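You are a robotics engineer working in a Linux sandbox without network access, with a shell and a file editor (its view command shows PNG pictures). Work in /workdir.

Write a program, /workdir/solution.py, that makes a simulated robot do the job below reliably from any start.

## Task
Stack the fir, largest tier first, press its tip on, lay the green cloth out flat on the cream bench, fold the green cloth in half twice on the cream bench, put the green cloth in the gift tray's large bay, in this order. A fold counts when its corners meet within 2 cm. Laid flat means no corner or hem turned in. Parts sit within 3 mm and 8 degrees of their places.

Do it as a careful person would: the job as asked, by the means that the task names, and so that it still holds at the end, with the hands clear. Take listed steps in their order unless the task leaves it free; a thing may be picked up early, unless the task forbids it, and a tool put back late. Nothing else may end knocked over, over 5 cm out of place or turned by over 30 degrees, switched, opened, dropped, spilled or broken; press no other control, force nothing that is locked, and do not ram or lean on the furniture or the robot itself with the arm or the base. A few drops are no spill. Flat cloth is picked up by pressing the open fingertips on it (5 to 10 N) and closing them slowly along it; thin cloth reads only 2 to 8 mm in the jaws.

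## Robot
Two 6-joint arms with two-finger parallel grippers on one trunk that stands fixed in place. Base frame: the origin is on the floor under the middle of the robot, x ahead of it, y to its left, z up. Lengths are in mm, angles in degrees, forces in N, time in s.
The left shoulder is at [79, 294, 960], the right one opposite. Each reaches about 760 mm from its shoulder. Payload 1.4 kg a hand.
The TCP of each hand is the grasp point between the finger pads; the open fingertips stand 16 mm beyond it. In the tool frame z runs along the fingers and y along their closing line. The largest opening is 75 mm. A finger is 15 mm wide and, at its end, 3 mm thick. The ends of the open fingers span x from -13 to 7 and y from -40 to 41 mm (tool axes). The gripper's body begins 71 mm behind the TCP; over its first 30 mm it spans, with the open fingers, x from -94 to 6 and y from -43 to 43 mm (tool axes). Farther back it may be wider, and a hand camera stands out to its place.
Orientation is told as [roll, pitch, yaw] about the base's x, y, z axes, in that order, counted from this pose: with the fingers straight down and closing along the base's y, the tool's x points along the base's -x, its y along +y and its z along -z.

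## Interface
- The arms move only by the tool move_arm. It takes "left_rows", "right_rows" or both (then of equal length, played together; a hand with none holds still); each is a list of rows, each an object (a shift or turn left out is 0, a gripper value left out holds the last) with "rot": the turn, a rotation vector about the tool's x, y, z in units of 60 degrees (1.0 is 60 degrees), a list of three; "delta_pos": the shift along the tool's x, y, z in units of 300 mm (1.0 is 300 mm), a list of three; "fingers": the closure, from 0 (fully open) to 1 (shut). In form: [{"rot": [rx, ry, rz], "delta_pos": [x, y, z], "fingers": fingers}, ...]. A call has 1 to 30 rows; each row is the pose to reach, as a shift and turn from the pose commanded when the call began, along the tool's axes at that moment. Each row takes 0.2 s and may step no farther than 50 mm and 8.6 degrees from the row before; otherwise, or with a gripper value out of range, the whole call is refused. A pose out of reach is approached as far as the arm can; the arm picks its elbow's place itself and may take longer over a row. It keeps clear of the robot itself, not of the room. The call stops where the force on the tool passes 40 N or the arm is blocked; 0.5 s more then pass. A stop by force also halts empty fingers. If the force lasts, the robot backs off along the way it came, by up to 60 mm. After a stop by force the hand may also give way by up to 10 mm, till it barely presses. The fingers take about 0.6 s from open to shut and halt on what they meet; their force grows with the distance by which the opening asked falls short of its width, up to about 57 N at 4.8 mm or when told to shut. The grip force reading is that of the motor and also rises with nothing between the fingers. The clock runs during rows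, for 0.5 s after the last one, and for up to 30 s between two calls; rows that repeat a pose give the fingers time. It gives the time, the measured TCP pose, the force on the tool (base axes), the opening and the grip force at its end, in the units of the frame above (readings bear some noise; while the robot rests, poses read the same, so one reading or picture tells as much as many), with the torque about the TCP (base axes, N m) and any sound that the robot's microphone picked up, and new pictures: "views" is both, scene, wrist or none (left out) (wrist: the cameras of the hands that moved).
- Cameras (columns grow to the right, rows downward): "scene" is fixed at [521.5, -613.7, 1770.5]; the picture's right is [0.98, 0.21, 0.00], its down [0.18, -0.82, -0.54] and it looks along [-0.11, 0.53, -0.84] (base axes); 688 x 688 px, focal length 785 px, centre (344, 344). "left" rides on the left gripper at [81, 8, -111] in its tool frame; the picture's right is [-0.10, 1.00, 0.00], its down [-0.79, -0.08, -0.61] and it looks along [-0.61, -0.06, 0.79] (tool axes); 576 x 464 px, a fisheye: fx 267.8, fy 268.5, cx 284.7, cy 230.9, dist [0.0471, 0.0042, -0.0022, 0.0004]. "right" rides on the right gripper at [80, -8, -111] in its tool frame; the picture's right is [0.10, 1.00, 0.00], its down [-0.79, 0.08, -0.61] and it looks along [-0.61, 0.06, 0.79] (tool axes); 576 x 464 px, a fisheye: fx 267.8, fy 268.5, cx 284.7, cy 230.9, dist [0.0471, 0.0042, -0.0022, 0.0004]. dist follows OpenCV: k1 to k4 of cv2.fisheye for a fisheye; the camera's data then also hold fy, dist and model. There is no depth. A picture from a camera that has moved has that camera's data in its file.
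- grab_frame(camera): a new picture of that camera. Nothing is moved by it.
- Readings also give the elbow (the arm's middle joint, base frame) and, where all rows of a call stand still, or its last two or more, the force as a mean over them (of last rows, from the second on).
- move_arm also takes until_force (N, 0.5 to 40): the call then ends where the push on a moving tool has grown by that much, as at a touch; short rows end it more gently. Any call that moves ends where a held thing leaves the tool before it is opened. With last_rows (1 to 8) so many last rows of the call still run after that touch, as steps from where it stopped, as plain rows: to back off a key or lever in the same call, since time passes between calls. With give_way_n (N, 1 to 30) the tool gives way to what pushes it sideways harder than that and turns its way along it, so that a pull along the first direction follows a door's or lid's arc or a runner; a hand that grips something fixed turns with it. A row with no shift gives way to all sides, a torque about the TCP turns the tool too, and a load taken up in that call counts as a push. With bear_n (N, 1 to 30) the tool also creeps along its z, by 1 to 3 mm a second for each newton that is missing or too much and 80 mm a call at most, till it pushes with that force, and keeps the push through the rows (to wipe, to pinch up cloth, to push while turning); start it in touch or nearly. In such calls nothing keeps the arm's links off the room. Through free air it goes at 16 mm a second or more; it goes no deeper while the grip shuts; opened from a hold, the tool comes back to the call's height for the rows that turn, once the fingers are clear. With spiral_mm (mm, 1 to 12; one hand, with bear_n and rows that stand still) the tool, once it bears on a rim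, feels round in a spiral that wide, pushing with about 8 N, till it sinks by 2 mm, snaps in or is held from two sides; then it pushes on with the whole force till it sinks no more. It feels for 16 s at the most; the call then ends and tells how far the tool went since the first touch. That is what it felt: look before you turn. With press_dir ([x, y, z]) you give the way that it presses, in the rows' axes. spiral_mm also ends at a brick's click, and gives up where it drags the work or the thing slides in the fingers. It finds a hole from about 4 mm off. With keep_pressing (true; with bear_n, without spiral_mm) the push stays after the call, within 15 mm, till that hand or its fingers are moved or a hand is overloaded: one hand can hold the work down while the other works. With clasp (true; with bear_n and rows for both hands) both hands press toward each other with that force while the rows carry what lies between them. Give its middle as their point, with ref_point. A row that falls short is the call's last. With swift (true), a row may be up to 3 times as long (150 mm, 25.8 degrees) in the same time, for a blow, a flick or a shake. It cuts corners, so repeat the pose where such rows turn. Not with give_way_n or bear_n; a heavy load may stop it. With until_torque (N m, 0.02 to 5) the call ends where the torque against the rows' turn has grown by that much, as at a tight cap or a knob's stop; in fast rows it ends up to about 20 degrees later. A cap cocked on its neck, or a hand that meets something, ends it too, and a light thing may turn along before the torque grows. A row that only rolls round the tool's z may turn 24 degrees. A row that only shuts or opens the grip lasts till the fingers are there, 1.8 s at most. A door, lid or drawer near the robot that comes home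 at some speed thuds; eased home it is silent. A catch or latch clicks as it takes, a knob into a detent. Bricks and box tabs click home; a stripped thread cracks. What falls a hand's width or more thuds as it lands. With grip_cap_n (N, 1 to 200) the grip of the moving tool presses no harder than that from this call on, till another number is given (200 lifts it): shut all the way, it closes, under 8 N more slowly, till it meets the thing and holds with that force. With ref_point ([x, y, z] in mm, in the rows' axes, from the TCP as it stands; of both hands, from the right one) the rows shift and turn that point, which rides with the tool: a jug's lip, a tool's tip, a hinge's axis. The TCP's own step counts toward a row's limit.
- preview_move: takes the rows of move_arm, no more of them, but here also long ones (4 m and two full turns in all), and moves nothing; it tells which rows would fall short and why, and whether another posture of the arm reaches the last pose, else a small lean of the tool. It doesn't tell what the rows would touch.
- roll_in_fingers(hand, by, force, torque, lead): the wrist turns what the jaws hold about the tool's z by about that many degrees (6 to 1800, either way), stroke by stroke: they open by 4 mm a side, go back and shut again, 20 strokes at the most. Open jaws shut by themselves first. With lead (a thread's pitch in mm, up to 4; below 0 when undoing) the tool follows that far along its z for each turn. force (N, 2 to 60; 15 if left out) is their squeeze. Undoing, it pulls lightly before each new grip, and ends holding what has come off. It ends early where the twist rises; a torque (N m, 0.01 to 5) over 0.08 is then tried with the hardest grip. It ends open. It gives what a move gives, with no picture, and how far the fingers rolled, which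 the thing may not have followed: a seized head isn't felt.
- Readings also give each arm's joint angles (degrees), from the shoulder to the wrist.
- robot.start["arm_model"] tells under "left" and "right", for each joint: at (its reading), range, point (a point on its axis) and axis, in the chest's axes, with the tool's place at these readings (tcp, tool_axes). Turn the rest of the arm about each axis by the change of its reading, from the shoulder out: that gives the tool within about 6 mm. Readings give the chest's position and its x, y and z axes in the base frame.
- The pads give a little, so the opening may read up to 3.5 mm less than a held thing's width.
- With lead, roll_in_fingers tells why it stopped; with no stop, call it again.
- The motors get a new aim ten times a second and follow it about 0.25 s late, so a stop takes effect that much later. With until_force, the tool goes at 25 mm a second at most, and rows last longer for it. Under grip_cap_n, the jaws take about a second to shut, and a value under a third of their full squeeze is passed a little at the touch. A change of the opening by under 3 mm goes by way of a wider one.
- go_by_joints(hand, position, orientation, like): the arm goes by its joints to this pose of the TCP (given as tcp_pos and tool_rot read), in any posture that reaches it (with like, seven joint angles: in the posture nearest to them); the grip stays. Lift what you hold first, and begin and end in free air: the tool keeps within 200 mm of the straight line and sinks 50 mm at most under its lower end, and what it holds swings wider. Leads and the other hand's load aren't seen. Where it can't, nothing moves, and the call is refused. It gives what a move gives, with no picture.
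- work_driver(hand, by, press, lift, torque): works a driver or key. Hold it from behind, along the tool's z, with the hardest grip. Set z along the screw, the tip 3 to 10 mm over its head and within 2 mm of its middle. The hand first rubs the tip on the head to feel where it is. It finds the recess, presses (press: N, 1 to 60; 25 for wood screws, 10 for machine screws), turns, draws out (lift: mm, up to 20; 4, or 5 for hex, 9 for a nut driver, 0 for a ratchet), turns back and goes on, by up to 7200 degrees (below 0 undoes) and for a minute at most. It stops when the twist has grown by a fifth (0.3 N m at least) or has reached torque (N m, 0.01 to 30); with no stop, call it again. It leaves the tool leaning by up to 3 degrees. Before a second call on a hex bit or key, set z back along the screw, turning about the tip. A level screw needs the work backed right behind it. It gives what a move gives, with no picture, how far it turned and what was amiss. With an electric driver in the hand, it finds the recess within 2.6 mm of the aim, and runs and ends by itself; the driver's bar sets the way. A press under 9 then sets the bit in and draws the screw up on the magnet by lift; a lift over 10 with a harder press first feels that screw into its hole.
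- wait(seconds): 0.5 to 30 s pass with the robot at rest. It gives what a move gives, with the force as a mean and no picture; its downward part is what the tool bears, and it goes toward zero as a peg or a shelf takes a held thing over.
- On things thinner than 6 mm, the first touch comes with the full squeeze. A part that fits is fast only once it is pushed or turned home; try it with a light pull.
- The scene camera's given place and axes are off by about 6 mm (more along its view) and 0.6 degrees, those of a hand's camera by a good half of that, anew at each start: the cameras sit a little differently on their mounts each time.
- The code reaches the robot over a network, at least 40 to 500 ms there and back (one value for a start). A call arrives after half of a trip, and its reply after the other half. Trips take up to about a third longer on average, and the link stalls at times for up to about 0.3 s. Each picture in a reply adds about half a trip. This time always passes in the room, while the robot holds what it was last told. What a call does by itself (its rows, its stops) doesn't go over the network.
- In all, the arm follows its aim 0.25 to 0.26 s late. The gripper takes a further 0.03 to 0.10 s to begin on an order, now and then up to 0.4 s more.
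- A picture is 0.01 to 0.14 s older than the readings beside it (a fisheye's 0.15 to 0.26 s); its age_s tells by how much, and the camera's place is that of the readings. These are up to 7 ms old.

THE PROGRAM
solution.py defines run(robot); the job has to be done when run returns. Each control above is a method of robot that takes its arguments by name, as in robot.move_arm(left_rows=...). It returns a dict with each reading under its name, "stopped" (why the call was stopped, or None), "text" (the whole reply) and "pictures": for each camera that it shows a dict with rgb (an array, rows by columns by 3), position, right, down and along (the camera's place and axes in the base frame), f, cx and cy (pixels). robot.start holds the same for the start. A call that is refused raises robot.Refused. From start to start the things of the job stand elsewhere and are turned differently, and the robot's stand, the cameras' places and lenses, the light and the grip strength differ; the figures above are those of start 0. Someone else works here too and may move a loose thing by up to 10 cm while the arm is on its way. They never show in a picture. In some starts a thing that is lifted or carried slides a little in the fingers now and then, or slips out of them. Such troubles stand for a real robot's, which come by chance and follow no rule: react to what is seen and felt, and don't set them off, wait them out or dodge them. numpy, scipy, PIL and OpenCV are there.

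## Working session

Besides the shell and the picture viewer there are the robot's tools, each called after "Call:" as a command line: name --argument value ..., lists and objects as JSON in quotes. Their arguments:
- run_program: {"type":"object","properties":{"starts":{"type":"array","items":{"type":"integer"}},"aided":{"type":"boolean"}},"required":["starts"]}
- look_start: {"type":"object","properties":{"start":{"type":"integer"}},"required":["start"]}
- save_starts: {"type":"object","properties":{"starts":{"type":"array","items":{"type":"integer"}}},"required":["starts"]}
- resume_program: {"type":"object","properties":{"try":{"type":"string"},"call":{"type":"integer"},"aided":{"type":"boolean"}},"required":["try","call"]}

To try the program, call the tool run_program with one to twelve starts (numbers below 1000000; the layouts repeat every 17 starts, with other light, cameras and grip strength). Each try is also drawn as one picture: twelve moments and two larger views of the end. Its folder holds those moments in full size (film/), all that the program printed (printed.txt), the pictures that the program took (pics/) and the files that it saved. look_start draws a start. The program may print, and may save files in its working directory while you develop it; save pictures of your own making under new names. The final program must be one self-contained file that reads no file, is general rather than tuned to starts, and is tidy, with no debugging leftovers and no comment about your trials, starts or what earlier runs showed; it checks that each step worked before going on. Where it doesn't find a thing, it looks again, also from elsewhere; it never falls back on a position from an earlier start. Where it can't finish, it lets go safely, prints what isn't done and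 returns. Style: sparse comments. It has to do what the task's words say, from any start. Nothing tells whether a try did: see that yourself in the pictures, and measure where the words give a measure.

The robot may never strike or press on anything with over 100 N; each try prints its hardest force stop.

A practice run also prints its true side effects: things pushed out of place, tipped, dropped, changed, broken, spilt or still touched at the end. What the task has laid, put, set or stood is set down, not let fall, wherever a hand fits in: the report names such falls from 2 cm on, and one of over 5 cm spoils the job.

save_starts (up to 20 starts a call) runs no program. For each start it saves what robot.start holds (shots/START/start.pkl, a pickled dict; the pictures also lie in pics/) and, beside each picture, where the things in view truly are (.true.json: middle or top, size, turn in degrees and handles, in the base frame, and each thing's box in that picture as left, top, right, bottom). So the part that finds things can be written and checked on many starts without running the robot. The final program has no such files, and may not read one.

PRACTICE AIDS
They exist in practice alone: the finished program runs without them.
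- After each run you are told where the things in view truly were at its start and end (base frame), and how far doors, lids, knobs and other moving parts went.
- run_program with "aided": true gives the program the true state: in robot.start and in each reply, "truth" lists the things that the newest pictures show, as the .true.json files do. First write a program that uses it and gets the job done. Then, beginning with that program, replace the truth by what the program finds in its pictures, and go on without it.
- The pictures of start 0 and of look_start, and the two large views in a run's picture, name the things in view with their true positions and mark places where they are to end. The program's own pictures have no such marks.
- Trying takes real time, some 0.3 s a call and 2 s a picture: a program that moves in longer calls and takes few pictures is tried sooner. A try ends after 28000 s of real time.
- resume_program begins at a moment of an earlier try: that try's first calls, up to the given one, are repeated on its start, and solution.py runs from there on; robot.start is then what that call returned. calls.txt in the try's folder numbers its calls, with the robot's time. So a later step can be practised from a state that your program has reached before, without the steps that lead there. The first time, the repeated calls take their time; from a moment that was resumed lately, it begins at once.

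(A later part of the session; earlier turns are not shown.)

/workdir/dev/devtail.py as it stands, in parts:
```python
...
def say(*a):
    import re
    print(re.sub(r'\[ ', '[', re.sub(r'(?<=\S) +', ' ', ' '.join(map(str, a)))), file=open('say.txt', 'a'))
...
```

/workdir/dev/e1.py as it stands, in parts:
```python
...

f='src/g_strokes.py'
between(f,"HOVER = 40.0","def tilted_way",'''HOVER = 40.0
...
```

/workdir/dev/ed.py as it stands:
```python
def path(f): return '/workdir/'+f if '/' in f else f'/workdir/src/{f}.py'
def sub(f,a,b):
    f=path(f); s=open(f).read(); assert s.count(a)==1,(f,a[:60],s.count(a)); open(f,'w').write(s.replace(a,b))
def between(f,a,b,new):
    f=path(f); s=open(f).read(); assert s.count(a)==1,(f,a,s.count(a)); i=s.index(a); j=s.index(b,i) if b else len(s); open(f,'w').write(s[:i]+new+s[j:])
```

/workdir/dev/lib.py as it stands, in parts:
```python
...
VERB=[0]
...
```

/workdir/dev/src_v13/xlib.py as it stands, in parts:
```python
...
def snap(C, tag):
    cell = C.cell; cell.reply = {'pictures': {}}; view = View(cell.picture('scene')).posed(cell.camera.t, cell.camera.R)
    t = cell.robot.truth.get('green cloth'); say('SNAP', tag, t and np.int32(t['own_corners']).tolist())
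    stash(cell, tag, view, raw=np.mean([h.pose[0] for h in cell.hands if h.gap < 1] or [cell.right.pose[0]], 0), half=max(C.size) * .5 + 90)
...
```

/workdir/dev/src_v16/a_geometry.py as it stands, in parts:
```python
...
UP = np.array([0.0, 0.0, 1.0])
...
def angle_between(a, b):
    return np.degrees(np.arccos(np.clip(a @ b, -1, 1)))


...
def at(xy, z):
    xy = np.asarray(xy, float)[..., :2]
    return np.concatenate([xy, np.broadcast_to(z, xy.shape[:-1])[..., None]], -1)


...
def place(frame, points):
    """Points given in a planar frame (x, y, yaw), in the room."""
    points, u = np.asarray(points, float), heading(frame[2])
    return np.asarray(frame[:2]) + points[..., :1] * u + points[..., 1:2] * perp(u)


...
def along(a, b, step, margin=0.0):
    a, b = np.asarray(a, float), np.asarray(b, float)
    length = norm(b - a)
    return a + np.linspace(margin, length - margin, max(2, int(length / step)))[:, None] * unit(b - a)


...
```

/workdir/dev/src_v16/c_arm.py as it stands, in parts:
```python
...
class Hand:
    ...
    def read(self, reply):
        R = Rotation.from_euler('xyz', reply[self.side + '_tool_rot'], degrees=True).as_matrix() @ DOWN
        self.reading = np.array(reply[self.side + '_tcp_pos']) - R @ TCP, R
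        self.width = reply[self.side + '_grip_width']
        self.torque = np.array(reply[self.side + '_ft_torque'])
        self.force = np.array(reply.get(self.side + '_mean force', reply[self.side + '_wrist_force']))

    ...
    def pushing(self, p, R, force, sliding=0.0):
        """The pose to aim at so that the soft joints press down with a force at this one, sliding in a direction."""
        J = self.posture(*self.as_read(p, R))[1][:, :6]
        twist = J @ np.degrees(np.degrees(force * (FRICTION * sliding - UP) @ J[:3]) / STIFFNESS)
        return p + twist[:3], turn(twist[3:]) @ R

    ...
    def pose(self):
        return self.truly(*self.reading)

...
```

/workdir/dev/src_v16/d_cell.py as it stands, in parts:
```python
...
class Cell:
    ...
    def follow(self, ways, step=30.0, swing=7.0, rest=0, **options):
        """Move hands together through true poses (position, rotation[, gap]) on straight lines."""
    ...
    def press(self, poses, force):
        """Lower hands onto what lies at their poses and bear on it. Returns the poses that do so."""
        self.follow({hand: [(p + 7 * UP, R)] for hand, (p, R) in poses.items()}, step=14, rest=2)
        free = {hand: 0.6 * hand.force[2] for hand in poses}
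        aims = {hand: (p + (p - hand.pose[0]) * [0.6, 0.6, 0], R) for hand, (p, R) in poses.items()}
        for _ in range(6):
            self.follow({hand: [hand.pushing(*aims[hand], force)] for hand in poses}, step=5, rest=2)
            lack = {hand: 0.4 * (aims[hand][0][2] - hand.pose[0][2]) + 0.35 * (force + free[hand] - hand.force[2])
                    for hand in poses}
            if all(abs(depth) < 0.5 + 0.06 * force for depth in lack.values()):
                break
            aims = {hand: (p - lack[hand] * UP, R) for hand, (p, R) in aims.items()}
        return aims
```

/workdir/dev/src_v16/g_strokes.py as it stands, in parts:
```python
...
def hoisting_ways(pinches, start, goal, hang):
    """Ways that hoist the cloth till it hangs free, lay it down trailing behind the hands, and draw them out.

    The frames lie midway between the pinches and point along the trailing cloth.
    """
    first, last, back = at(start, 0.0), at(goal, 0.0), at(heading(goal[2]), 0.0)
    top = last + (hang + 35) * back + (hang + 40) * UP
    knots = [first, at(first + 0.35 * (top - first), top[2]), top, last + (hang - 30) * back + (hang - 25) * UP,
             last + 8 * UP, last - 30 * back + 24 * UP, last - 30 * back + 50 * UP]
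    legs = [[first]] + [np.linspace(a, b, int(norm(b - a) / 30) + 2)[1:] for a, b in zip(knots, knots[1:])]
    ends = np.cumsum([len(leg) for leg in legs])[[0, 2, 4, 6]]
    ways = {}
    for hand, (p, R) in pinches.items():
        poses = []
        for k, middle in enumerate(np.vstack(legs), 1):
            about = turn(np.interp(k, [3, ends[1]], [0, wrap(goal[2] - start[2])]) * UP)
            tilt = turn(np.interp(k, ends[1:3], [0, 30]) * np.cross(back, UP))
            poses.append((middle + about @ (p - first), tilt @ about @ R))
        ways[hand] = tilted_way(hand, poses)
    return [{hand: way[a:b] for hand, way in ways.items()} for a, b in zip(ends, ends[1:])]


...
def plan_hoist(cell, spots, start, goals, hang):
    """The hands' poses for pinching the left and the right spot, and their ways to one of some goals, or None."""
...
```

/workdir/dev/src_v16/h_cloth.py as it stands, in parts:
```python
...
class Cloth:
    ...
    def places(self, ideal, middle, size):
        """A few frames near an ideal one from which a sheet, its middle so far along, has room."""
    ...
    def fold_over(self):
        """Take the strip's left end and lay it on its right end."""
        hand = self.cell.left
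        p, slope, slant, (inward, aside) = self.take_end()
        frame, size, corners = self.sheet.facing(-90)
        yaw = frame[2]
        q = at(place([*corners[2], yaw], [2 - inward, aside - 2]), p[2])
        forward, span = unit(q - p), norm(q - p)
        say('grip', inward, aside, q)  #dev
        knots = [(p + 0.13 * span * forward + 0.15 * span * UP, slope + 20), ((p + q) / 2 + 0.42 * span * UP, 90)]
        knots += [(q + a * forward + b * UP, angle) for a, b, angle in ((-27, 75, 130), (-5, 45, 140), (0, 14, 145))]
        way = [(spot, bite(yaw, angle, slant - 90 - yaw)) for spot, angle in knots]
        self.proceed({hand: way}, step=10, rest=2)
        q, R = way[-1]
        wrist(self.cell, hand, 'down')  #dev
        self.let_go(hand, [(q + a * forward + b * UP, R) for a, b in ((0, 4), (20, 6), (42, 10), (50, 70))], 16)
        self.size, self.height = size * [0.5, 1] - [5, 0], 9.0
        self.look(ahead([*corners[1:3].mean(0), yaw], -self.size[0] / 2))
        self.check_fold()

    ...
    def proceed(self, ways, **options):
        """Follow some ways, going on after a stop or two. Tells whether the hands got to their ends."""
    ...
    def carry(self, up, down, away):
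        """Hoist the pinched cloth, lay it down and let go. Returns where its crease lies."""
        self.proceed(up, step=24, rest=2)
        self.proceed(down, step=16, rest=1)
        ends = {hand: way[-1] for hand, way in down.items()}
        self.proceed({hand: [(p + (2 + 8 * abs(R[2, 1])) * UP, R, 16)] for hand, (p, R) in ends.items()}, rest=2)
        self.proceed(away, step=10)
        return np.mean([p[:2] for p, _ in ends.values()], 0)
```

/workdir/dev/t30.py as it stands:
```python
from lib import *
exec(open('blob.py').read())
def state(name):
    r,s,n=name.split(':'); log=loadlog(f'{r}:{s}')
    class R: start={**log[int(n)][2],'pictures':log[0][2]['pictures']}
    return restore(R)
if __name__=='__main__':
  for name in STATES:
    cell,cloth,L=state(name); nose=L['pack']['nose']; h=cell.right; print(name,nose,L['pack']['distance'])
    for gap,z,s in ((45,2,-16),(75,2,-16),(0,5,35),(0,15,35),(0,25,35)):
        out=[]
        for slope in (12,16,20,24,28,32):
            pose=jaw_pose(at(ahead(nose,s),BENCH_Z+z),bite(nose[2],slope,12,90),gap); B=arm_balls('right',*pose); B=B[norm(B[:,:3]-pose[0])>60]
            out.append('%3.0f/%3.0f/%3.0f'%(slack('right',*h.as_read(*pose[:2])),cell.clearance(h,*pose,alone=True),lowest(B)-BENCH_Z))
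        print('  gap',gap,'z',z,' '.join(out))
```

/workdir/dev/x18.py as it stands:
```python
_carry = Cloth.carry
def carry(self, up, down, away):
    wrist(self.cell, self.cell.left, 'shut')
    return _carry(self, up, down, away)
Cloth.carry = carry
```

View /workdir/dev/a.jpg

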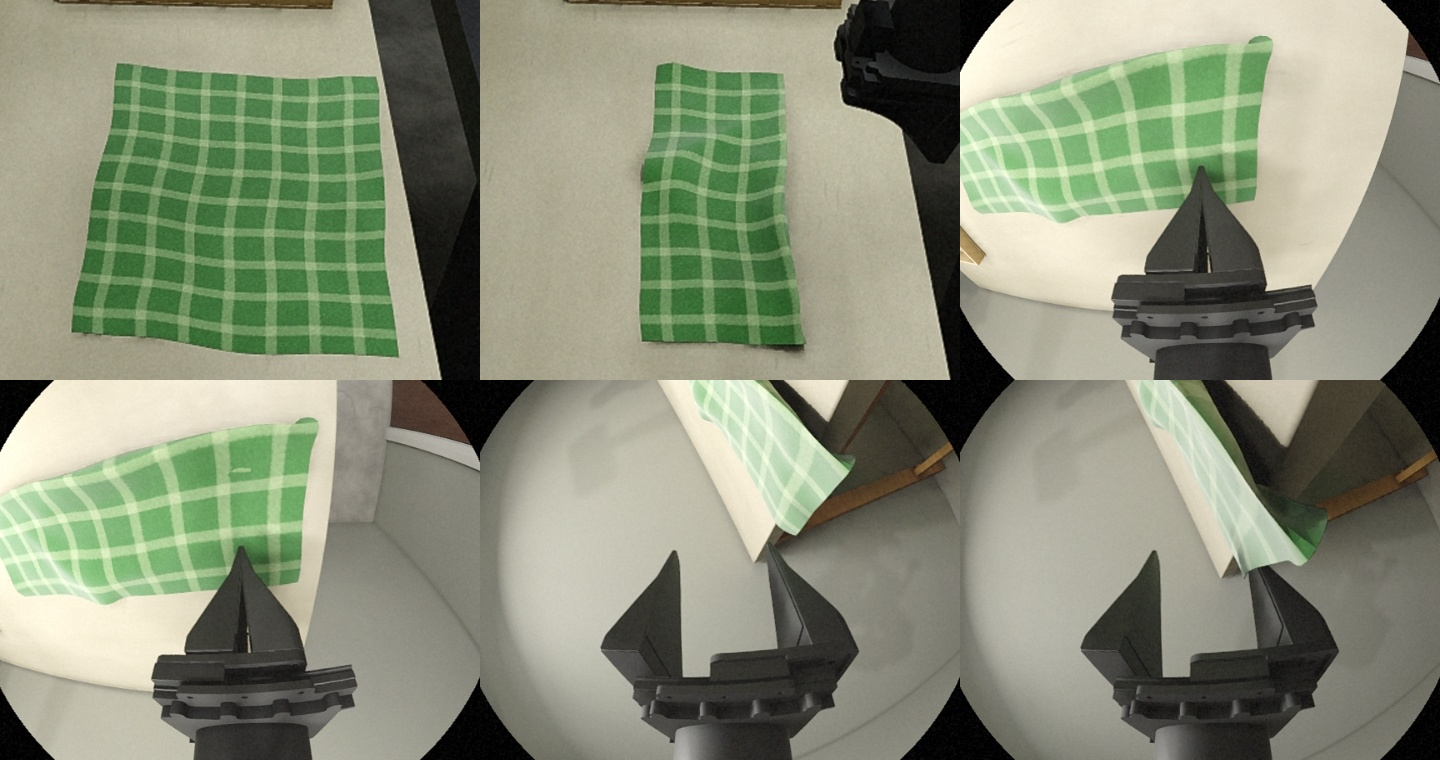

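```bash
cd /workdir/dev && awk '/STEP r/,/STEP c/' ../runs/058_start117/say.txt | grep -vE "^  \. .*[0-9] *$|glance|RESTATE" | cut -c1-170 | head -70; grep -n "def nudge" -A32 ../src/e_fir.py
```

```text
STEP r
   room fits [(1.0, 1.0), (1.0, 1.0), (1.0, 1.0), (0.59, 1.0), (0.59, 1.0), (0.6, 1.0), (0.38, 1.0), (1.0, 1.0), (1.0, 1.0), (0.73, 1.0), (0.73, 1.0), (0.73, 1.0)]
   tray fit 1.0 1.0
   joint [1.0, 1.0, 1.0, 1.0, 1.0]
room [560.5 57.3 0.5] [489.5 -239.4 0.5]
STEP b
   tray fit 1.0 1.0
   tray [-0.3 -0.2 -0. ]
   spots [([654.0, 45.1], 25.9), ([554.6, 18.5], 19.2), ([452.3, 32.8], 15.8), ([621.9, -69.4], 12.5), ([405.7, -60.5], 29.1), ([315.6, -36.6], 22.4)]
survey [372.7 -191.7] {'largest tier': array([405.7, -60.5]), 'large tier': array([654. , 45.1]), 'middle tier': array([315.6, -36.6]), 'small tier': array([554.6, 18.5])
pick largest tier right [405.7 -60.5] [0. 21. 104.7]
   spots [([406.5, -59.9], 29.1)]
   held [-4.4 -0. 3.3] [-0.2 0.9 1. ] 0.94
   post top [375.5 -190.2] from [372.7 -191.7] 0.3 0.9583333333333334 -0.13
   off [1. -0.9]
   off [0.4 0.2]
   seated 0.29843277
fetch large tier left [488. -76.5]
pick large tier left [654. 45.1] [0. -42. -23.2]
   spots [([621.5, -68.7], 13.3), ([654.4, 49.1], 26.6)]
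   tray fit 1.0 1.0
   tray [-0.3 -0.2 -0. ]
   spots [([738.8, 6.8], 25.9), ([554.6, 18.5], 19.2), ([452.4, 32.8], 15.8), ([621.9, -69.4], 12.6), ([315.6, -36.6], 22.4)]
survey [375.5 -190.2] {'large tier': array([738.8, 6.8]), 'middle tier': array([315.6, -36.6]), 'small tier': array([554.6, 18.5]), 'smallest tier': array([452.4, 32.8]),
rake left [764.2 45.4 741. ] [741.4 3.2 741. ] 70
   spots [([744.6, 7.6], 27.7)]
   tray fit 1.0 1.0
   tray [-0.3 -0.2 -0. ]
   spots [([726.6, -18.0], 25.9), ([554.6, 18.5], 19.2), ([452.3, 32.7], 15.8), ([621.9, -69.4], 12.5), ([315.6, -36.6], 22.4)]
survey [375.5 -190.2] {'large tier': array([726.6, -18. ]), 'middle tier': array([315.6, -36.6]), 'small tier': array([554.6, 18.5]), 'smallest tier': array([452.3, 32.7]
rake left [753.4 19.7 741. ] [729. -21.7 741. ] 70
   spots [([732.6, -17.1], 27.8)]
   tray fit 1.0 1.0
   tray [-0.3 -0.2 -0. ]
   spots [([715.3, -41.6], 25.9), ([554.6, 18.5], 19.2), ([452.4, 32.7], 15.8), ([621.9, -69.4], 12.5), ([315.6, -36.6], 22.4)]
survey [375.5 -190.2] {'large tier': array([715.3, -41.6]), 'middle tier': array([315.6, -36.6]), 'small tier': array([554.6, 18.5]), 'smallest tier': array([452.4, 32.7]
rake left [743.4 -4.9 741. ] [717.6 -45.4 741. ] 70
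   spots [([722.0, -40.3], 27.9)]
   tray fit 1.0 1.0
   tray [-0.3 -0.2 -0. ]
   spots [([554.6, 18.5], 19.2), ([700.9, -64.7], 25.9), ([452.4, 32.8], 15.8), ([621.9, -69.4], 12.6), ([315.6, -36.6], 22.4)]
survey [375.5 -190.2] {'large tier': array([700.9, -64.7]), 'middle tier': array([315.6, -36.6]), 'small tier': array([554.6, 18.5]), 'smallest tier': array([452.4, 32.8]
rescue large tier [700.9 -64.7]
   seated -0.013521771
   tray fit 1.0 1.0
   tray [-0.3 -0.2 -0. ]
   spots [([554.6, 18.5], 19.2), ([700.9, -64.7], 25.9), ([452.4, 32.7], 15.8), ([621.9, -69.4], 12.6), ([315.6, -36.6], 22.4)]
survey [375.5 -190.2] {'large tier': array([700.9, -64.7]), 'middle tier': array([315.6, -36.6]), 'small tier': array([554.6, 18.5]), 'smallest tier': array([452.4, 32.7]
fetch large tier right [488. -76.5]
pick large tier right [700.9 -64.7] [-0. -49. 0.2]
   spots [([702.0, -65.0], 25.8)]
   tray fit 1.0 1.0
   tray [-0.3 -0.2 -0. ]
   spots [([554.6, 18.5], 19.2), ([727.1, -64.6], 25.9), ([452.4, 32.7], 15.8), ([621.9, -69.4], 12.5), ([315.6, -36.6], 22.4)]
survey [375.5 -190.2] {'large tier': array([727.1, -64.6]), 'middle tier': array([315.6, -36.6]), 'small tier': array([554.6, 18.5]), 'smallest tier': array([452.4, 32.7]
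rake right [719.4 -19. 741. ] [731.4 -65.5 741. ] 45
   spots [([626.1, -74.9], 12.8), ([729.3, -68.4], 25.7)]
   tray fit 1.0 1.0
   tray [-0.3 -0.2 -0. ]
   spots [([554.6, 18.5], 19.2), ([734.4, -92.2], 25.9), ([452.4, 32.7], 15.8), ([621.9, -69.4], 12.5), ([315.6, -36.6], 22.4)]
survey [375.5 -190.2] {'large tier': array([734.4, -92.2]), 'middle tier': array([315.6, -36.6]), 'small tier': array([554.6, 18.5]), 'smallest tier': array([452.4, 32.7]
rake right [762.5 -129.7 741. ] [737. -89.1 741. ] 45
   spots [([734.8, -90.2], 26.4)]
  . 101 r t 218.5 n 5 [759.1 -129.2 734.5] e [0. 0. 0.] F [-15.7 -2.9 5.7] w 0.0 stopped in row 5 (right hand): the force on the tool passed its limit at 40 N (the readin
  . 102 r t 219.8 n 3 [758.7 -129.2 733.2] e [0. 0. 0.] F [-23.2 -5.7 11.9] w 0.0 stopped in row 3 (right hand): the force on the tool passed its limit at 40 N (the readi
  . 103 r t 221.3 n 3 [760.4 -130.4 733.9] e [0. 0. 0.] F [-19.1 -4. 8.4] w 0.0 stopped in row 3 (right hand): the force on the tool passed its limit at 40 N (the reading
  . 104 r t 224.2 n 12 [744.5 -86.8 751.4] e [7.3 2.2 11.6] F [5. 1.1 1.8] w 0.0 {'stops so far': '3, the hardest at 40 N'}
  . 105 r t 225.4 n 3 [740.5 -94.4 784.8] e [-0.8 1.5 -0.2] F [0.6 -0.3 -1.8] w 0.0 {'stops so far': '3, the hardest at 40 N'}
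  . 106 r t 226.2 n 0 [740.6 -95.4 783.6] e [-0.6 0.5 -1.4] F [-1.3 0.1 -1.1] w 0.0 {'stops so far': '3, the hardest at 40 N'}
  . 107 r t 229.4 n 13 [361. -300.6 985.1] e [1.1 -0.7 0.1] F [1.7 -0.1 1.1] w 0.0 {'stops so far': '3, the hardest at 40 N'}
282:    def nudges(self, hand, part):
283-        """Ways for a shut hand to push a part along the bench, as (merit, hand, poses)."""
284-        cell, centre = self.cell, self.cell.parts[part]
285-        others = np.array([[*other, each.radius] for each, other in cell.parts.items() if each is not part] + [[*cell.post, 0]])
286-        radial = bearing(centre - SHOULDER[hand.side][:2])
287-        for veer in range(-175, 180, 10):
288-            way, aim = heading(radial + veer), centre + 4 * heading(radial)
289-            goal = centre + 35 * way
290-            room = min(tray_gap(np.array([[*goal, BENCH_Z, 0]]), cell.tray), *norm(others[:, :2] - goal) - others[:, 2]) - part.radius
291-            if room < 3 or not cell.on_bench(goal, part.radius + 15):
292-                continue
293-            for lean in range(0, 76, 5):
294-                R = attitude(radial, lean) @ turn([0, 0, np.copysign(90, veer)])
295-                poses = [(at(aim + (s - part.radius) * way, BENCH_Z + z), R) for s, z in ((-20, 45), (-20, 1), (28, 1), (20, 45))]
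296-                if (min(slack(hand.side, *hand.roughly(*pose)) for pose in poses) > 1
297-                        and all(cell.clearance(hand, *pose, 0, without, alone=True) > 2
298-                                for pose, without in zip(poses, (None, None, centre, centre)))):
299-                    far = min(norm(goal - shoulder[:2]) for shoulder in SHOULDER.values())
300-                    yield min(room, 30) - np.abs(far - 380) - 0.1 * lean, hand, poses
301-                    break
302-
303:    def nudge(self, part):
304-        """Push a part that cannot be grasped where it stands a little way."""
305-        cell, centre = self.cell, self.cell.parts[part]
306-        options = [option for hand in cell.hands for option in self.nudges(hand, part)]
307-        if not options:
308-            return
309-        _, hand, poses = max(options, key=lambda option: option[0])
310-        say('rake', hand.side, poses[1][0], poses[2][0], round(angle_between(poses[0][1][:, 2], -UP)))  #dev
311-        cell.warm_up(hand)
312-        cell.make_way(cell.other(hand))
313-        cell.travel(hand, *poses[0], 0, views='wrist')
314-        self.note_parts(cell.glance(hand), centre)
315-        if norm(cell.parts.get(part, 0) - centre) < 12:
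316-            offset = cell.press({hand: poses[1]}, 2)[hand][0] - poses[1][0]
317-            cell.glide(hand, poses[2][0] + offset, poses[2][1], step=5, rest=2)
318-            cell.glide(hand, *poses[3], step=15)
319-
320-    def free_place(self, hand, part, lean, near):
321-        """A roomy place beside the tray, and the rotation with which the hand sets a part there."""
322-        cell, heights = self.cell, (BENCH_Z, BENCH_Z + 45)
323-        others = [centre for other, centre in cell.parts.items() if other is not part]
324-        places = []
325-        for spot in place(cell.tray, grid([-100, TRAY_SIZE[1] / 2 + 45], [260, TRAY_SIZE[1] / 2 + 200], 20).reshape(-1, 2)):
326-            room = min([norm(spot - centre) for centre in others] + [110])
327-            if room > 66 and norm(spot - SHOULDER['right'][:2]) < 545:
328-                places.append((room - 0.1 * norm(spot - near), spot))
329-        for _, spot in sorted(places, key=lambda entry: -entry[0]):
330-            R = self.best_attitude(hand, part, spot, [lean], heights)[1]
331-            if R is not None and self.best_attitude(cell.right, part, spot, self.THREADING_LEANS[:1], heights, 50)[0] > 16:
332-                return spot, R
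333-        raise Failed(f'there is no free place for the {part.name}')
334-
335-    def holds(self, hand, part):
```

```bash
cd /workdir/dev && sed -n '/^class Fir/,$p' ../src/e_fir.py | sed '/def nudge/,/^$/d'
```

```text
class Fir:
    """Stacks the tiers on the post and presses the tip on."""

    # Leaning back, the gripper's body passes beside the post and the camera looks down it.
    THREADING_LEANS = (-21, -17, -25)
    FETCHING_LEANS = (0, 15, 28, 36, 42, 46, 49)
    SIGHT_OFFSET = 1.3  # a held part lies this much nearer to the camera's side than its outline shows

    def __init__(self, cell):
        self.cell = cell
        self.loose = TIERS + [TIP]
        self.last_seen = {}

    def build(self):
        cell = self.cell
        self.survey(cell.camera)
        seat = FIRST_SEAT_Z
        for part in TIERS + [TIP]:
            for attempt in range(12):
                felt = self.mount(part, seat)
                if felt and self.seen_seated(seat):
                    break
                for hand in cell.hands:
                    if hand.load:
                        hand.load = 0.0
                        self.rescue(part, hand.pose[0][:2])
                self.survey()
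                if attempt in (3, 7) or part not in cell.parts:
                    self.rescue(part, cell.parts.pop(part, cell.post))
                if part not in cell.parts and (felt or self.seen_seated(seat)):
                    break
            else:
                raise Failed(f'the {part.name} is not on the fir')
            self.loose.remove(part)
            seat += part.height
        if 'snap' not in cell.heard:
            raise Failed('the tip did not snap onto the post')

    def survey(self, view=None):
        """Find the foot and the loose parts; a hand looks for what the scene camera misses."""
        cell = self.cell
        view = view or cell.overlook(cell.bench_points())
        self.last_seen, cell.parts = self.last_seen | cell.parts, {}
        cell.note_tray(view)
        self.note_foot(view)
        self.note_parts(view)
        cell.warm_up(cell.right)
        for hand, x, y, lean in ((cell.right, 400, -80, 22), (cell.right, 300, -200, 0), (cell.right, 420, -330, 25),
                                 (cell.left, 380, 60, 15), (cell.left, 380, 280, 15)):
            if all(part in cell.parts for part in self.loose) and cell.post is not None:
                break
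            cell.warm_up(hand)
            cell.make_way(cell.other(hand))
            p = np.array([x, cell.bench[1] + y, 940.0])
            cell.travel(hand, p, attitude(bearing(p - SHOULDER[hand.side]), lean), 75, views='wrist')
            view = cell.glance(hand)
            self.note_foot(view)
            self.note_parts(view)
        say('survey', cell.post, {p.name: c for p, c in cell.parts.items()})  #dev
        if cell.post is None:
            raise Failed("the fir's foot was not found")

    def note_foot(self, view):
        if self.cell.post is None:
            self.cell.post = find_foot(view, self.cell.tray)

    def note_parts(self, view, near=None):
        """Tell the loose parts in a view by their size and by where they were. Returns those seen."""
        cell = self.cell
        spots = [(centre, radius) for centre, radius in green_spots(view) if cell.on_bench(centre, -10)
                 and (near is None or norm(centre - near) < 130) and not self.behind_post(view, centre)]
        say('   spots', [(np.round(c, 1).tolist(), round(float(r), 1)) for c, r in spots])  #dev
        if not spots:
            return []
        before = self.last_seen | cell.parts
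        misfit = np.array([[abs(part.radius - radius) / (3 if norm(before.get(part, 0) - centre) < 15 else 1)
                            for centre, radius in spots] for part in self.loose])
        seen = {self.loose[i]: spots[j][0] for i, j in zip(*linear_sum_assignment(np.minimum(misfit, 3) ** 2))
                if misfit[i, j] < (2.5 if near is None else 1.2)}
        cell.parts = {part: centre for part, centre in cell.parts.items()
                      if all(norm(centre - other) > 25 for other in seen.values())} | seen
        return list(seen)

    def behind_post(self, view, centre):
        if self.cell.post is None:
            return False
        stack = np.array([[*self.cell.post, FIRST_SEAT_Z + 17 * k, 8] for k in range(7 - len(self.loose))])
        return screened(view.t, at(centre, BENCH_Z + 8), stack)

    @staticmethod
    def hold_pose(centre, z, R):
        """The pose at which the fingertips' lowest corner is level with a part's base, on its diameter."""
        return at(centre, z) - lowest_corner(R) * [0.3, 0.3, 1], R

    def best_attitude(self, hand, part, centre, leans, heights, prefer=None):
        """The merit and rotation of the roomiest way to hold a part at some heights over a place."""
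        cell, best = self.cell, (-np.inf, None)
        radial = bearing(centre - SHOULDER[hand.side][:2])
        for rank, lean in enumerate(leans):
            for twist in range(-110, 111, 10):
                R = attitude(radial + twist, lean)
                poses = [self.hold_pose(centre, z, R) for z in heights]
                spare = min(slack(hand.side, *pose) for pose in poses)
                if spare < -8:
                    continue
                room = min(cell.clearance(hand, *pose, self.opening(part), centre, alone=True) for pose in poses)
                merit = min(room, 16) + 0.4 * min(spare, 12) - 1.5 * rank - 0.03 * abs(twist - (prefer or 0))
                if room > 3 and merit > best[0] and all(hand.reaches(*pose) for pose in poses):
                    best = merit, R
        return best

    @staticmethod
    def opening(part):
        return min(75.0, 2 * part.radius + 20)

    def mount(self, part, seat):
        cell, hand = self.cell, self.cell.right
        if part not in cell.parts:
            return False
        heights = (BENCH_Z, BENCH_Z + 45, BENCH_Z + 80)
        R = self.best_attitude(hand, part, cell.parts[part], self.THREADING_LEANS, heights, 50)[1]
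        if R is None:
            if not self.fetch(part):
                return False
            R = self.best_attitude(hand, part, cell.parts[part], self.THREADING_LEANS, heights, 50)[1]
        held = R is not None and self.pick_up(hand, part, R)
        return held and self.thread(hand, part, held, seat)

    def fetch(self, part):
        """Bring a part that lies awkwardly to a free place where the right hand can take it."""
        cell = self.cell
        heights = (BENCH_Z, BENCH_Z + 45)
        ways = [(*self.best_attitude(hand, part, cell.parts[part], self.FETCHING_LEANS + self.THREADING_LEANS, heights), hand)
                for hand in cell.hands]
        _, R, hand = max(ways, key=lambda way: way[0] + 3 * (way[2] is cell.right))
        if R is None:
            self.nudge(part)
            return False
        cell.warm_up(hand)
        spot, there = self.free_place(hand, part, np.degrees(np.arcsin(-R[2, 0])), cell.parts[part])
        say('fetch', part.name, hand.side, spot)  #dev
        return self.pick_up(hand, part, R) and self.put_down(hand, part, spot, there)

    def free_place(self, hand, part, lean, near):
        """A roomy place beside the tray, and the rotation with which the hand sets a part there."""
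        cell, heights = self.cell, (BENCH_Z, BENCH_Z + 45)
        others = [centre for other, centre in cell.parts.items() if other is not part]
        places = []
        for spot in place(cell.tray, grid([-100, TRAY_SIZE[1] / 2 + 45], [260, TRAY_SIZE[1] / 2 + 200], 20).reshape(-1, 2)):
            room = min([norm(spot - centre) for centre in others] + [110])
            if room > 66 and norm(spot - SHOULDER['right'][:2]) < 545:
                places.append((room - 0.1 * norm(spot - near), spot))
        for _, spot in sorted(places, key=lambda entry: -entry[0]):
            R = self.best_attitude(hand, part, spot, [lean], heights)[1]
            if R is not None and self.best_attitude(cell.right, part, spot, self.THREADING_LEANS[:1], heights, 50)[0] > 16:
                return spot, R
        raise Failed(f'there is no free place for the {part.name}')

    def holds(self, hand, part):
        return -5 < hand.width - 2 * part.radius < 2

    def put_down(self, hand, part, spot, R):
        cell = self.cell
        cell.travel(hand, *self.hold_pose(spot, BENCH_Z + 42, R), step=30)
        kept = self.holds(hand, part)
        if kept:
            cell.press({hand: self.hold_pose(spot, BENCH_Z, R)}, 2.0)
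            cell.grip(hand, self.opening(part))
            cell.glide(hand, *self.hold_pose(spot, BENCH_Z + 45, R), step=20)
            cell.parts[part], hand.load = spot, 0.0
        return kept

    def pick_up(self, hand, part, R):
        """Take a part by its rim. Returns its base and axes in the hand's frame, or None."""
        cell = self.cell
        cell.make_way(cell.other(hand))
        planned = cell.parts[part]
        say('pick', part.name, hand.side, planned, Rotation.from_matrix(R @ DOWN).as_euler('xyz', degrees=True))  #dev
        cell.travel(hand, *self.hold_pose(planned, BENCH_Z + 45 + max(0, -70 * R[2, 0]), R), 75, views='wrist')
        if part not in self.note_parts(cell.glance(hand), planned) or norm(cell.parts[part] - planned) > 12:
            return None
        centre = cell.parts[part]
        if cell.clearance(hand, *self.hold_pose(centre, BENCH_Z, R), self.opening(part), centre) < 0:
            return None
        del cell.parts[part]
        cell.glide(hand, *self.hold_pose(centre, BENCH_Z + 36, R), self.opening(part))
        cell.press({hand: self.hold_pose(centre, BENCH_Z, R)}, 2.0)
        cell.drive({hand: [(*hand.aim, gap) for gap in (2 * part.radius + 3, 0, 0)]})
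        p, grasp = hand.pose
        if self.holds(hand, part):
            cell.glide(hand, *self.hold_pose(centre, BENCH_Z + 45, R), step=15)
        if not self.holds(hand, part):
            cell.grip(hand, self.opening(part))
            cell.glide(hand, *self.hold_pose(centre, BENCH_Z + 45, R), step=20)
            return None
        hand.load = part.radius
        return (at(centre, BENCH_Z) - at(p, self.hold_pose(centre, BENCH_Z, R)[0][2])) @ grasp * [1, 0, 1], grasp.T

    def see_held(self, view, part, held):
        """The held part's base in the hand's frame as the hand's view shows it, or None."""
        (p, R), (base, axes) = view.hand, held

        def draw(x):
            return part.outline(view, p + R @ base + at(x, 0.0), R @ axes, x[2])

        x, _, matched = fit_edges(view.red, view.blind, draw, np.diag([6.0, 6.0, 0.3]), 12, noise=0.5)
        say('   held', base, x, round(matched.mean(), 2))  #dev
        return base + at(x[:2] + self.SIGHT_OFFSET * unit(R[:2, 0]), 0.0) @ R if matched.mean() > 0.5 else None

    def sight(self, hand, part, held, R):
        """Look at the post's end and the held part in one picture. Returns the part's base, or None."""
        cell = self.cell
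        for aside in (48, 60, 40):
            spot = cell.post - aside * unit(R[:2, 0])
            cell.travel(hand, at(spot, POST_TOP_Z + 14) - R @ held[0], R, step=30, views='wrist')
            if not self.holds(hand, part):
                return None
            view = cell.glance(hand)
            base, top = self.see_held(view, part, held), find_post_top(view, cell.post)
            stash(cell, 'sight', view, post=cell.post, top=top, held=held, base=base, part=part.name)  #dev
            if top is None:
                foot = find_foot(view, cell.tray)
                cell.post = cell.post if foot is None else foot
            else:
                cell.post = top
                if base is not None:
                    return base
        return None

    def thread(self, hand, part, held, seat):
        """Slide a held part down the post and let go of it on its seat."""
        cell = self.cell
        lean = np.degrees(np.arcsin(-held[1][0, 2]))
        R = self.best_attitude(hand, part, cell.post, [lean], (seat, POST_TOP_Z + 15), 50)[1]
        if R is None:
            raise Failed('the post is out of reach')
        R = turn(np.degrees(np.cross(R @ held[1][:, 2], UP))) @ R

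        def over(z):
            return at(cell.post, z) - R @ base, R

        def height():
            p, now = hand.pose
            return (p + now @ base)[2]

        for attempt in range(5):
            base = self.sight(hand, part, held, R)
            if base is None:
                break
            cell.follow({hand: [over(POST_TOP_Z + 12), over(POST_TOP_Z + 6)]}, step=14, rest=2, views='wrist')
            cell.glance(hand)
            nudge = 1.5 * heading(120 * attempt) * (attempt > 1)
            for _ in range(5):
                off = cell.post + nudge - (hand.pose[0] + hand.pose[1] @ base)[:2]
                say('   off', off)  #dev
                if norm(off) < 0.6:
                    break
                cell.drive({hand: [(hand.aim[0] + at(0.8 * off, 0.0), hand.aim[1], 0)]})
            drop = height() - POST_TOP_Z + 6
            cell.drive({hand: [(hand.aim[0] - k * drop * UP, hand.aim[1], 0) for k in (0.25, 0.5, 0.75, 1, 1, 1)]})
            if self.press_home(hand, over(seat), height) if part is TIP else self.slide_down(hand, part, over, height, seat):
                cell.glide(hand, *over(height()))
                cell.grip(hand, self.opening(part))
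                hand.load = 0.0
                cell.glide(hand, *over(POST_TOP_Z + 35), step=25)
                return True
            cell.glide(hand, *over(POST_TOP_Z + 14), step=10)
        if self.holds(hand, part):
            self.put_down(hand, part, *self.free_place(hand, part, lean, cell.post))
        return False

    def slide_down(self, hand, part, over, height, seat):
        """Lower a tier to its seat. A hand that lags on the first steps has met the post's end."""
        for z in (POST_TOP_Z - 11, POST_TOP_Z - 17, seat - 1.5, seat - 6):
            self.cell.glide(hand, *over(z), step=10, rest=2)
            if not self.holds(hand, part) or z > seat and height() > z + 2.8:
                say('NOTE miss')  #dev
                return False
            if height() < seat + 4:
                break
        return height() < seat + 8

    def press_home(self, hand, pose, height):
        """Push the tip down till it snaps. Once it is low on the post it is never lifted, as the fir would come along."""
        cell, (p, R) = self.cell, pose
        for force in range(5, 41, 5):
            snapped = 'snap' in cell.heard
            cell.glide(hand, *hand.pushing(p, R, force), step=3, rest=2)
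            if snapped or force >= 10 and height() > POST_TOP_Z - 4.5 and 'snap' not in cell.heard:
                break
            p = p + (pose[0] - hand.pose[0]) * [0.7, 0.7, 0]
        return 'snap' in cell.heard or height() < POST_TOP_Z - 8

    def seen_seated(self, seat):
        """Whether the scene camera sees the post covered just over a seat."""
        cell = self.cell
        across = perp(unit(cell.post - cell.camera.t[:2]))
        points = at(along(cell.post - 6 * across, cell.post + 6 * across, 1), seat + 3)
        view = cell.overlook(points)
        say('   seated', view.sample(view.green, points).min())  #dev
        return view.sample(view.green, points).min() > 0.06

    def blobs(self, view):
        """What a view shows beside the stacked parts and those known to stand on the bench."""
        cell = self.cell
        known = [(part, at(centre, BENCH_Z)) for part, centre in cell.parts.items()]
        known += [(part, at(cell.post, FIRST_SEAT_Z + 17 * k)) for k, part in enumerate(TIERS + [TIP]) if part not in self.loose[1:]]
        return [blob for blob in stray_blobs(view, known) if cell.on_bench(blob[0], -10)]

    def rescue(self, part, spot):
        """Look for a part that may have fallen near a spot, and see that it stands upright and free on the bench."""
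        cell = self.cell
        say('rescue', part.name, spot)  #dev
        for _ in range(6):
            pose = self.locate(part, spot)
            if pose is None:
                return
            spot, tilt = pose[0][:2], angle_between(pose[1][:, 2], UP)
            say('LOCATED', pose[0] + pose[1][:, 2] * part.height / 2, round(tilt), true_part(cell, part))  #dev
            if tilt < 15 and pose[0][2] < BENCH_Z + 6 and (np.abs(local(cell.tray, spot)) - TRAY_SIZE / 2).max() > part.radius + 8:
                cell.parts[part] = spot
                return
            spot = self.set_upright(part, *pose)
            cell.note_tray(cell.overlook(cell.bench_points()))

    def locate(self, part, spot):
        """Look at a part from above and from several sides. Returns its base and rotation, or None."""
        cell, sightings = self.cell, []

        def note(view, reach):
            near = [blob for blob in self.blobs(view) if norm(blob[0] - spot) < reach]
            sightings.extend((view, *blob) for blob in sorted(near, key=lambda blob: norm(blob[0] - spot))[:1])
            stash(cell, 'fallen', view, spot=spot, pixels=near and sightings[-1][2:], part=part.name, post=cell.post, parts={p.name: c for p, c in cell.parts.items()}, true=true_part(cell, part))  #dev

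        note(cell.peer(spot), 250)
        if not sightings:
            note(cell.overlook(cell.bench_points()), np.inf)
            if not sightings:
                return None
            spot = sightings.pop()[1]
            note(cell.peer(spot), 55)
        spot = sightings[0][1] if sightings else spot
        hand = cell.left if spot[1] > 120 else cell.right
        cell.make_way(cell.other(hand))
        radial = bearing(spot - SHOULDER[hand.side][:2])
        for side in (-90, -30, 30, 90):
            for yaw, (short, z) in itertools.product(radial + side + np.array([0, -20, 20]), ((115, 835), (60, 860), (150, 900))):
                p, R = at(spot - short * heading(yaw), float(z)), attitude(yaw, 8)
                if slack(hand.side, *hand.roughly(p, R)) > 4 and cell.clearance(hand, p, R, 75) > 20:
                    cell.travel(hand, p, R, 75, views='wrist')
                    note(cell.glance(hand), 55)
                    break
        return fit_fallen(part, sightings) if len(sightings) > 1 else None

    def fallen_grips(self, hand, part, base, axes):
        """Ways to take a fallen part across its rim or its faces, as (merit, hand, position, rotation, width)."""
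        cell, axis = self.cell, axes[:, 2]
        floor = TRAY_FLOOR_Z if (np.abs(local(cell.tray, base)) < TRAY_SIZE / 2).all() else BENCH_Z
        spans = [(across, base + 4 * axis, 2 * part.radius, (6, 2)) for across in at(heading(np.arange(0, 360, 15)), 0.0) @ axes.T]
        if part is not TIP:
            spans += [(across, base + part.height / 2 * axis, part.height, (3, 15 - part.radius)) for across in (axis, -axis)]
        for across, middle, width, depths in (span for span in spans if abs(span[0][2]) < 0.8):
            down = unit(across * across[2] - UP)
            for lean, depth in itertools.product(range(-32, 53, 7), depths):
                R = np.column_stack([np.cross(across, down), across, down]) @ turn([0, -lean, 0])
                p = middle + depth * R[:, 2]
                spare = slack(hand.side, *hand.roughly(p + np.outer([0, 50], UP), np.array([R, R]))).min()
                if spare < 3:
                    continue
                balls, room = hand_balls(p, R, width + 8), cell.clearance(hand, p, R, width + 8, alone=True)
                sunk = -min(lowest(balls) - floor, pillar_gap(balls, cell.post, FOOT.radius, TRAY_FLOOR_Z + FOOT.height), 0)
                askew = max(angle_between(axis, -R[:, 2]) - 32 + 10 * unit(axis @ R[:, :2])[0], 0)
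                if room > -3 and sunk < 3:
                    yield min(room, 8) - 2 * sunk + 2 * (depth == depths[0]) + 0.2 * min(spare, 15) - 0.2 * askew, hand, p, R, width

    def righting_pose(self, hand, spot, points, axis, gap):
        """The pose that sets a body on a spot with its axis as nearly up as may be; both are given in the hand's frame."""
        body = hand_balls(np.zeros(3), np.eye(3), gap)
        tips = norm(body[:, [0, 2]]) < 25
        for tilt in np.linspace(min(angle_between(axis, -UP), 65), 0, 27):
            R = DOWN @ turn(tilt * unit(np.cross(UP, axis)))
            heights, bottom = body[:, :3] @ R[2] - body[:, 3], (points @ R[2]).min()
            p = at(spot, BENCH_Z - min(bottom, heights[tips].min()))
            turns = [turn(yaw * UP) @ R for yaw in range(0, 360, 15) if heights[~tips].min() > bottom + 3]
            merits = [min(self.cell.clearance(hand, p, R, gap), *(slack(hand.side, *hand.roughly(p + z * UP, R)) for z in (0, 50)))
                      for R in turns]
            if max(merits, default=0) > 5:
                return p, turns[np.argmax(merits)]
        raise Failed('a fallen part cannot be set down')

    def set_upright(self, part, base, axes):
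        """Take a fallen part and set it down on a free place, turned toward upright. Returns where it is."""
        cell = self.cell
        grips = [grip for hand in cell.hands for grip in self.fallen_grips(hand, part, base, axes)]
        if not grips:
            raise Failed(f'the fallen {part.name} is out of reach')
        _, hand, p, R, width = max(grips, key=lambda grip: grip[0] + 2 * (grip[1] is cell.right))
        say('   grip', hand.side, round(_, 1), p, Rotation.from_matrix(R @ DOWN).as_euler('xyz', degrees=True), width)  #dev
        cell.warm_up(hand)
        cell.make_way(cell.other(hand))
        above = p + 50 * UP + 15 * at(unit(base[:2] - cell.post), 0.0), R
        cell.travel(hand, *above, width + 10, views='wrist')
        cell.glance(hand)
        cell.follow({hand: [(p - 12 * R[:, 2] + 12 * UP, R), (p, R)]}, step=8, rest=2)
        cell.glide(hand, 2 * p - hand.pose[0], R, rest=1)
        cell.drive({hand: [(*hand.aim, gap) for gap in (width, 0, 0)]})
        cell.glide(hand, *above, step=8, rest=1)
        if hand.width < 8:
            return base[:2]
        hand.load, axis, gap = part.radius, axes[:, 2] @ R, hand.width + 14
        spot = self.free_place(hand, part, 0, base[:2])[0]
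        p, R = self.righting_pose(hand, spot, (base - p + part.points @ axes.T) @ R, axis, gap)
        say('   righting', round(angle_between(R @ axis, UP)), hand.width)  #dev
        cell.travel(hand, p + 40 * UP, R, step=30)
        aim = cell.press({hand: (p, R)}, 2.0)[hand][0]
        if angle_between(R @ axis, UP) > 50:
            # Held lightly and dragged on its edge, it tips over in the fingers.
            cell.grip(hand, 0, grip_cap_n=3)
            cell.glide(hand, *hand.pushing(aim - 0.7 * part.radius * at(unit(R[:2] @ axis), 0.1), R, 3), step=3, rest=1)
        cell.grip(hand, gap, grip_cap_n=200)
        hand.load = 0.0
        cell.follow({hand: [(p - 20 * R[:, 2] + 5 * UP, R), (p + 50 * UP, R)]}, step=12)
        return spot
```

```bash
cd /workdir/runs && python - <<'E'
import glob,re,collections
R=collections.Counter()
for f in sorted(glob.glob('0[3-9]*/say.txt')):
    L=[l for l in open(f) if l.startswith(('pick','survey','   spots','STEP c','rescue'))or (l.startswith('  .') and ' w 0.' in l)]
    for i,l in enumerate(L):
        if l.startswith('pick'):
            lean=-float(l.split('[')[-1].split()[1])
            if lean>10:
                nxt=[x for x in L[i+1:i+6] if not x.startswith('   spots')][:1]
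                R[round(lean),l.split()[1]=='tip','ok' if nxt and nxt[0].startswith('pick') else 'empty' if nxt and nxt[0].startswith('  .') else 'moved']+=1
print(sorted(R.items()))
E
```

```text
[((28, False, 'empty'), 2), ((28, False, 'moved'), 2), ((28, False, 'ok'), 35), ((28, True, 'ok'), 12), ((36, False, 'empty'), 3), ((36, False, 'moved'), 1), ((36, False, 'ok'), 28), ((36, True, 'ok'), 5), ((42, False, 'empty'), 3), ((42, False, 'ok'), 24), ((46, False, 'empty'), 2), ((46, False, 'ok'), 11), ((49, False, 'empty'), 1), ((49, False, 'moved'), 1), ((49, False, 'ok'), 4)]
```

```bash
cd /workdir/dev && cat > e.py <<'E'
from ed import *
sub('h_cloth',"[2 - inward, aside - 2]","[-2 - inward, aside - 2]")
between('g_strokes',"    top = last + (hang + 35)","    legs = [[first]]",'''    top = last + (hang + 75) * back + (hang + 35) * UP
    # The hems are brushed backward at a shallow angle before they bear any weight, or they would tuck under.
    knots = [first, at(first + 0.3 * (top - first), top[2]), top]
    knots += [last + s * back + z * UP for s, z in ((hang + 55, hang), (hang - 15, hang - 28), (0, 8), (-30, 24), (-30, 50))]
''')
sub('g_strokes',"[[0, 2, 4, 6]]","[[0, 2, 5, 7]]")
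sub('g_strokes',"np.interp(k, ends[1:3], [0, 30])","np.interp(k, [ends[1] - 5, *ends[1:3]], [0, 20, 30])")
sub('d_cell',"""            self.follow({hand: [hand.pushing(*aims[hand], force)] for hand in poses}, step=5, rest=2)
""","""            self.follow({hand: [hand.pushing(*aims[hand], force)] for hand in poses}, step=5, rest=2)
            if self.reply['stopped']:
                return {hand: (at(p, hand.pose[0][2] + 1), R) for hand, (p, R) in aims.items()}
""")
sub('e_fir',"for attempt in range(12):","for attempt in range(16):")
sub('e_fir',"attempt in (3, 7)","attempt % 5 == 3")
E
python e.py; cat > t34.py <<'E'
exec(open('t30.py').read().split("if __name__")[0]); VERB[0]=1
for name in STATES:
    cell,cloth,L=state(name)
    for start in ([395,122,0.],[435,145,-4.]):
        start=np.array(start); t=time.time(); ends=place(start,[[0,-187],[0,187]])
        plan=plan_hoist(cell,along(*ends[::-1],999,22),start,cloth.places(np.array([360,start[1],0]),64,np.array([149,374])),134)
        print(round(time.time()-t,1),[[round(angle_between(R[:,2],-UP)) for leg in plan[1][:2] for p,R in leg[h]] for h in cell.hands])
E
python t34.py | cut -c1-200
```

```text
RESTORED 55:116:268
plan [395. 122.   0.] [360. 122.   0.] [array([ 0.,  0., 94.]), array([ 0.,  0., 94.])]
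1.4 [[0, 0, 0, 0, 0, 0, 4, 8, 12, 16, 20, 21, 22, 23, 24, 25, 25, 26, 27, 28, 25, 22], [0, 0, 0, 0, 0, 6, 8, 12, 16, 20, 24, 25, 22, 23, 24, 25, 25, 26, 27, 28, 29, 30]]
plan [435. 145.  -4.] [360. 145.   0.] [array([ 0.,  0., 90.]), array([ 0.,  0., 90.])]
1.5 [[0, 0, 0, 0, 0, 4, 8, 12, 16, 20, 21, 22, 23, 24, 25, 25, 26, 27, 28, 29, 26], [0, 0, 0, 4, 6, 9, 16, 20, 24, 28, 25, 26, 23, 24, 25, 25, 26, 27, 28, 29, 30]]
RESTORED 55:121:263
plan [395. 122.   0.] [360. 122.   0.] [array([ 0.,  0., 94.]), array([ 0.,  0., 94.])]
1.4 [[0, 0, 0, 0, 0, 0, 4, 8, 12, 16, 20, 21, 22, 23, 24, 25, 25, 26, 27, 28, 29, 26], [0, 0, 0, 0, 0, 4, 8, 12, 16, 20, 28, 25, 22, 23, 24, 25, 25, 26, 27, 28, 29, 30]]
plan [435. 145.  -4.] [360. 145.   0.] [array([ 0.,  0., 90.]), array([ 0.,  0., 90.])]
1.4 [[0, 0, 0, 0, 0, 4, 8, 12, 16, 20, 21, 22, 23, 24, 25, 25, 26, 27, 28, 29, 26], [0, 0, 0, 4, 6, 12, 16, 20, 25, 29, 25, 26, 23, 24, 25, 25, 26, 27, 28, 29, 30]]
RESTORED 55:117:459
plan [395. 122.   0.] [360. 122.   0.] [array([ 0.,  0., 94.]), array([ 0.,  5., 94.])]
1.5 [[0, 0, 0, 0, 0, 0, 4, 8, 12, 16, 20, 21, 22, 23, 24, 25, 25, 26, 27, 28, 29, 26], [5, 5, 5, 5, 5, 7, 10, 13, 17, 20, 24, 26, 23, 24, 24, 25, 26, 27, 28, 29, 30, 31]]
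plan [435. 145.  -4.] [360. 145.   0.] [array([ 0.,  0., 90.]), array([ 0.,  0., 90.])]
1.4 [[0, 0, 0, 0, 0, 4, 8, 12, 16, 20, 21, 22, 23, 24, 25, 25, 26, 27, 28, 29, 26], [0, 0, 0, 0, 4, 8, 13, 16, 20, 28, 25, 22, 23, 24, 25, 25, 26, 27, 28, 29, 30]]
RESTORED 53:93:243
plan [395. 122.   0.] [360. 122.   0.] [array([ 0.,  0., 94.]), array([ 0.,  0., 94.])]
1.3 [[0, 0, 0, 0, 0, 0, 4, 8, 12, 16, 20, 21, 22, 23, 24, 25, 25, 26, 27, 28, 25, 22], [0, 0, 0, 0, 0, 4, 8, 12, 16, 20, 24, 25, 22, 23, 24, 25, 25, 26, 27, 28, 29, 30]]
plan [435. 145.  -4.] [360. 145.   0.] [array([ 0.,  0., 90.]), array([ 0.,  0., 90.])]
1.3 [[0, 0, 0, 0, 0, 4, 8, 12, 16, 20, 21, 22, 23, 24, 25, 25, 26, 27, 28, 29, 26], [0, 0, 0, 4, 6, 9, 16, 20, 24, 28, 25, 26, 23, 24, 25, 25, 26, 27, 28, 29, 30]]
RESTORED 53:96:266
plan [395. 122.   0.] [360. 122.   0.] [array([ 0.,  0., 94.]), array([ 0.,  0., 94.])]
1.3 [[0, 0, 0, 0, 0, 0, 4, 8, 12, 16, 20, 21, 22, 23, 24, 25, 25, 26, 27, 28, 25, 22], [0, 0, 0, 0, 0, 4, 8, 12, 16, 20, 24, 25, 22, 23, 24, 25, 25, 26, 27, 28, 29, 30]]
plan [435. 145.  -4.] [360. 145.   0.] [array([ 0.,  0., 90.]), array([ 0.,  0., 90.])]
1.2 [[0, 0, 0, 0, 0, 4, 8, 12, 16, 20, 21, 22, 23, 24, 25, 25, 26, 27, 28, 25, 22], [0, 0, 0, 4, 6, 9, 16, 20, 24, 28, 25, 26, 23, 24, 25, 25, 26, 27, 28, 29, 30]]
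```

```bash
cd /workdir/dev && cat > e.py <<'E'
from ed import *
sub('h_cloth',"""        self.proceed(up, step=24, rest=2)
        self.proceed(down, step=16, rest=1)
""","""        self.proceed(up, step=24, rest=4)
        snap(self, 'top')  #dev
        self.proceed(down, step=16, rest=1)
        snap(self, 'landed')  #dev
""")
E
python e.py; cd ..; dev/build.sh dev/xlib.py dev/x18.py; cp -r src dev/src_v17
```

```text
2377 solution.py
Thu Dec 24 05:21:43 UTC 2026
```

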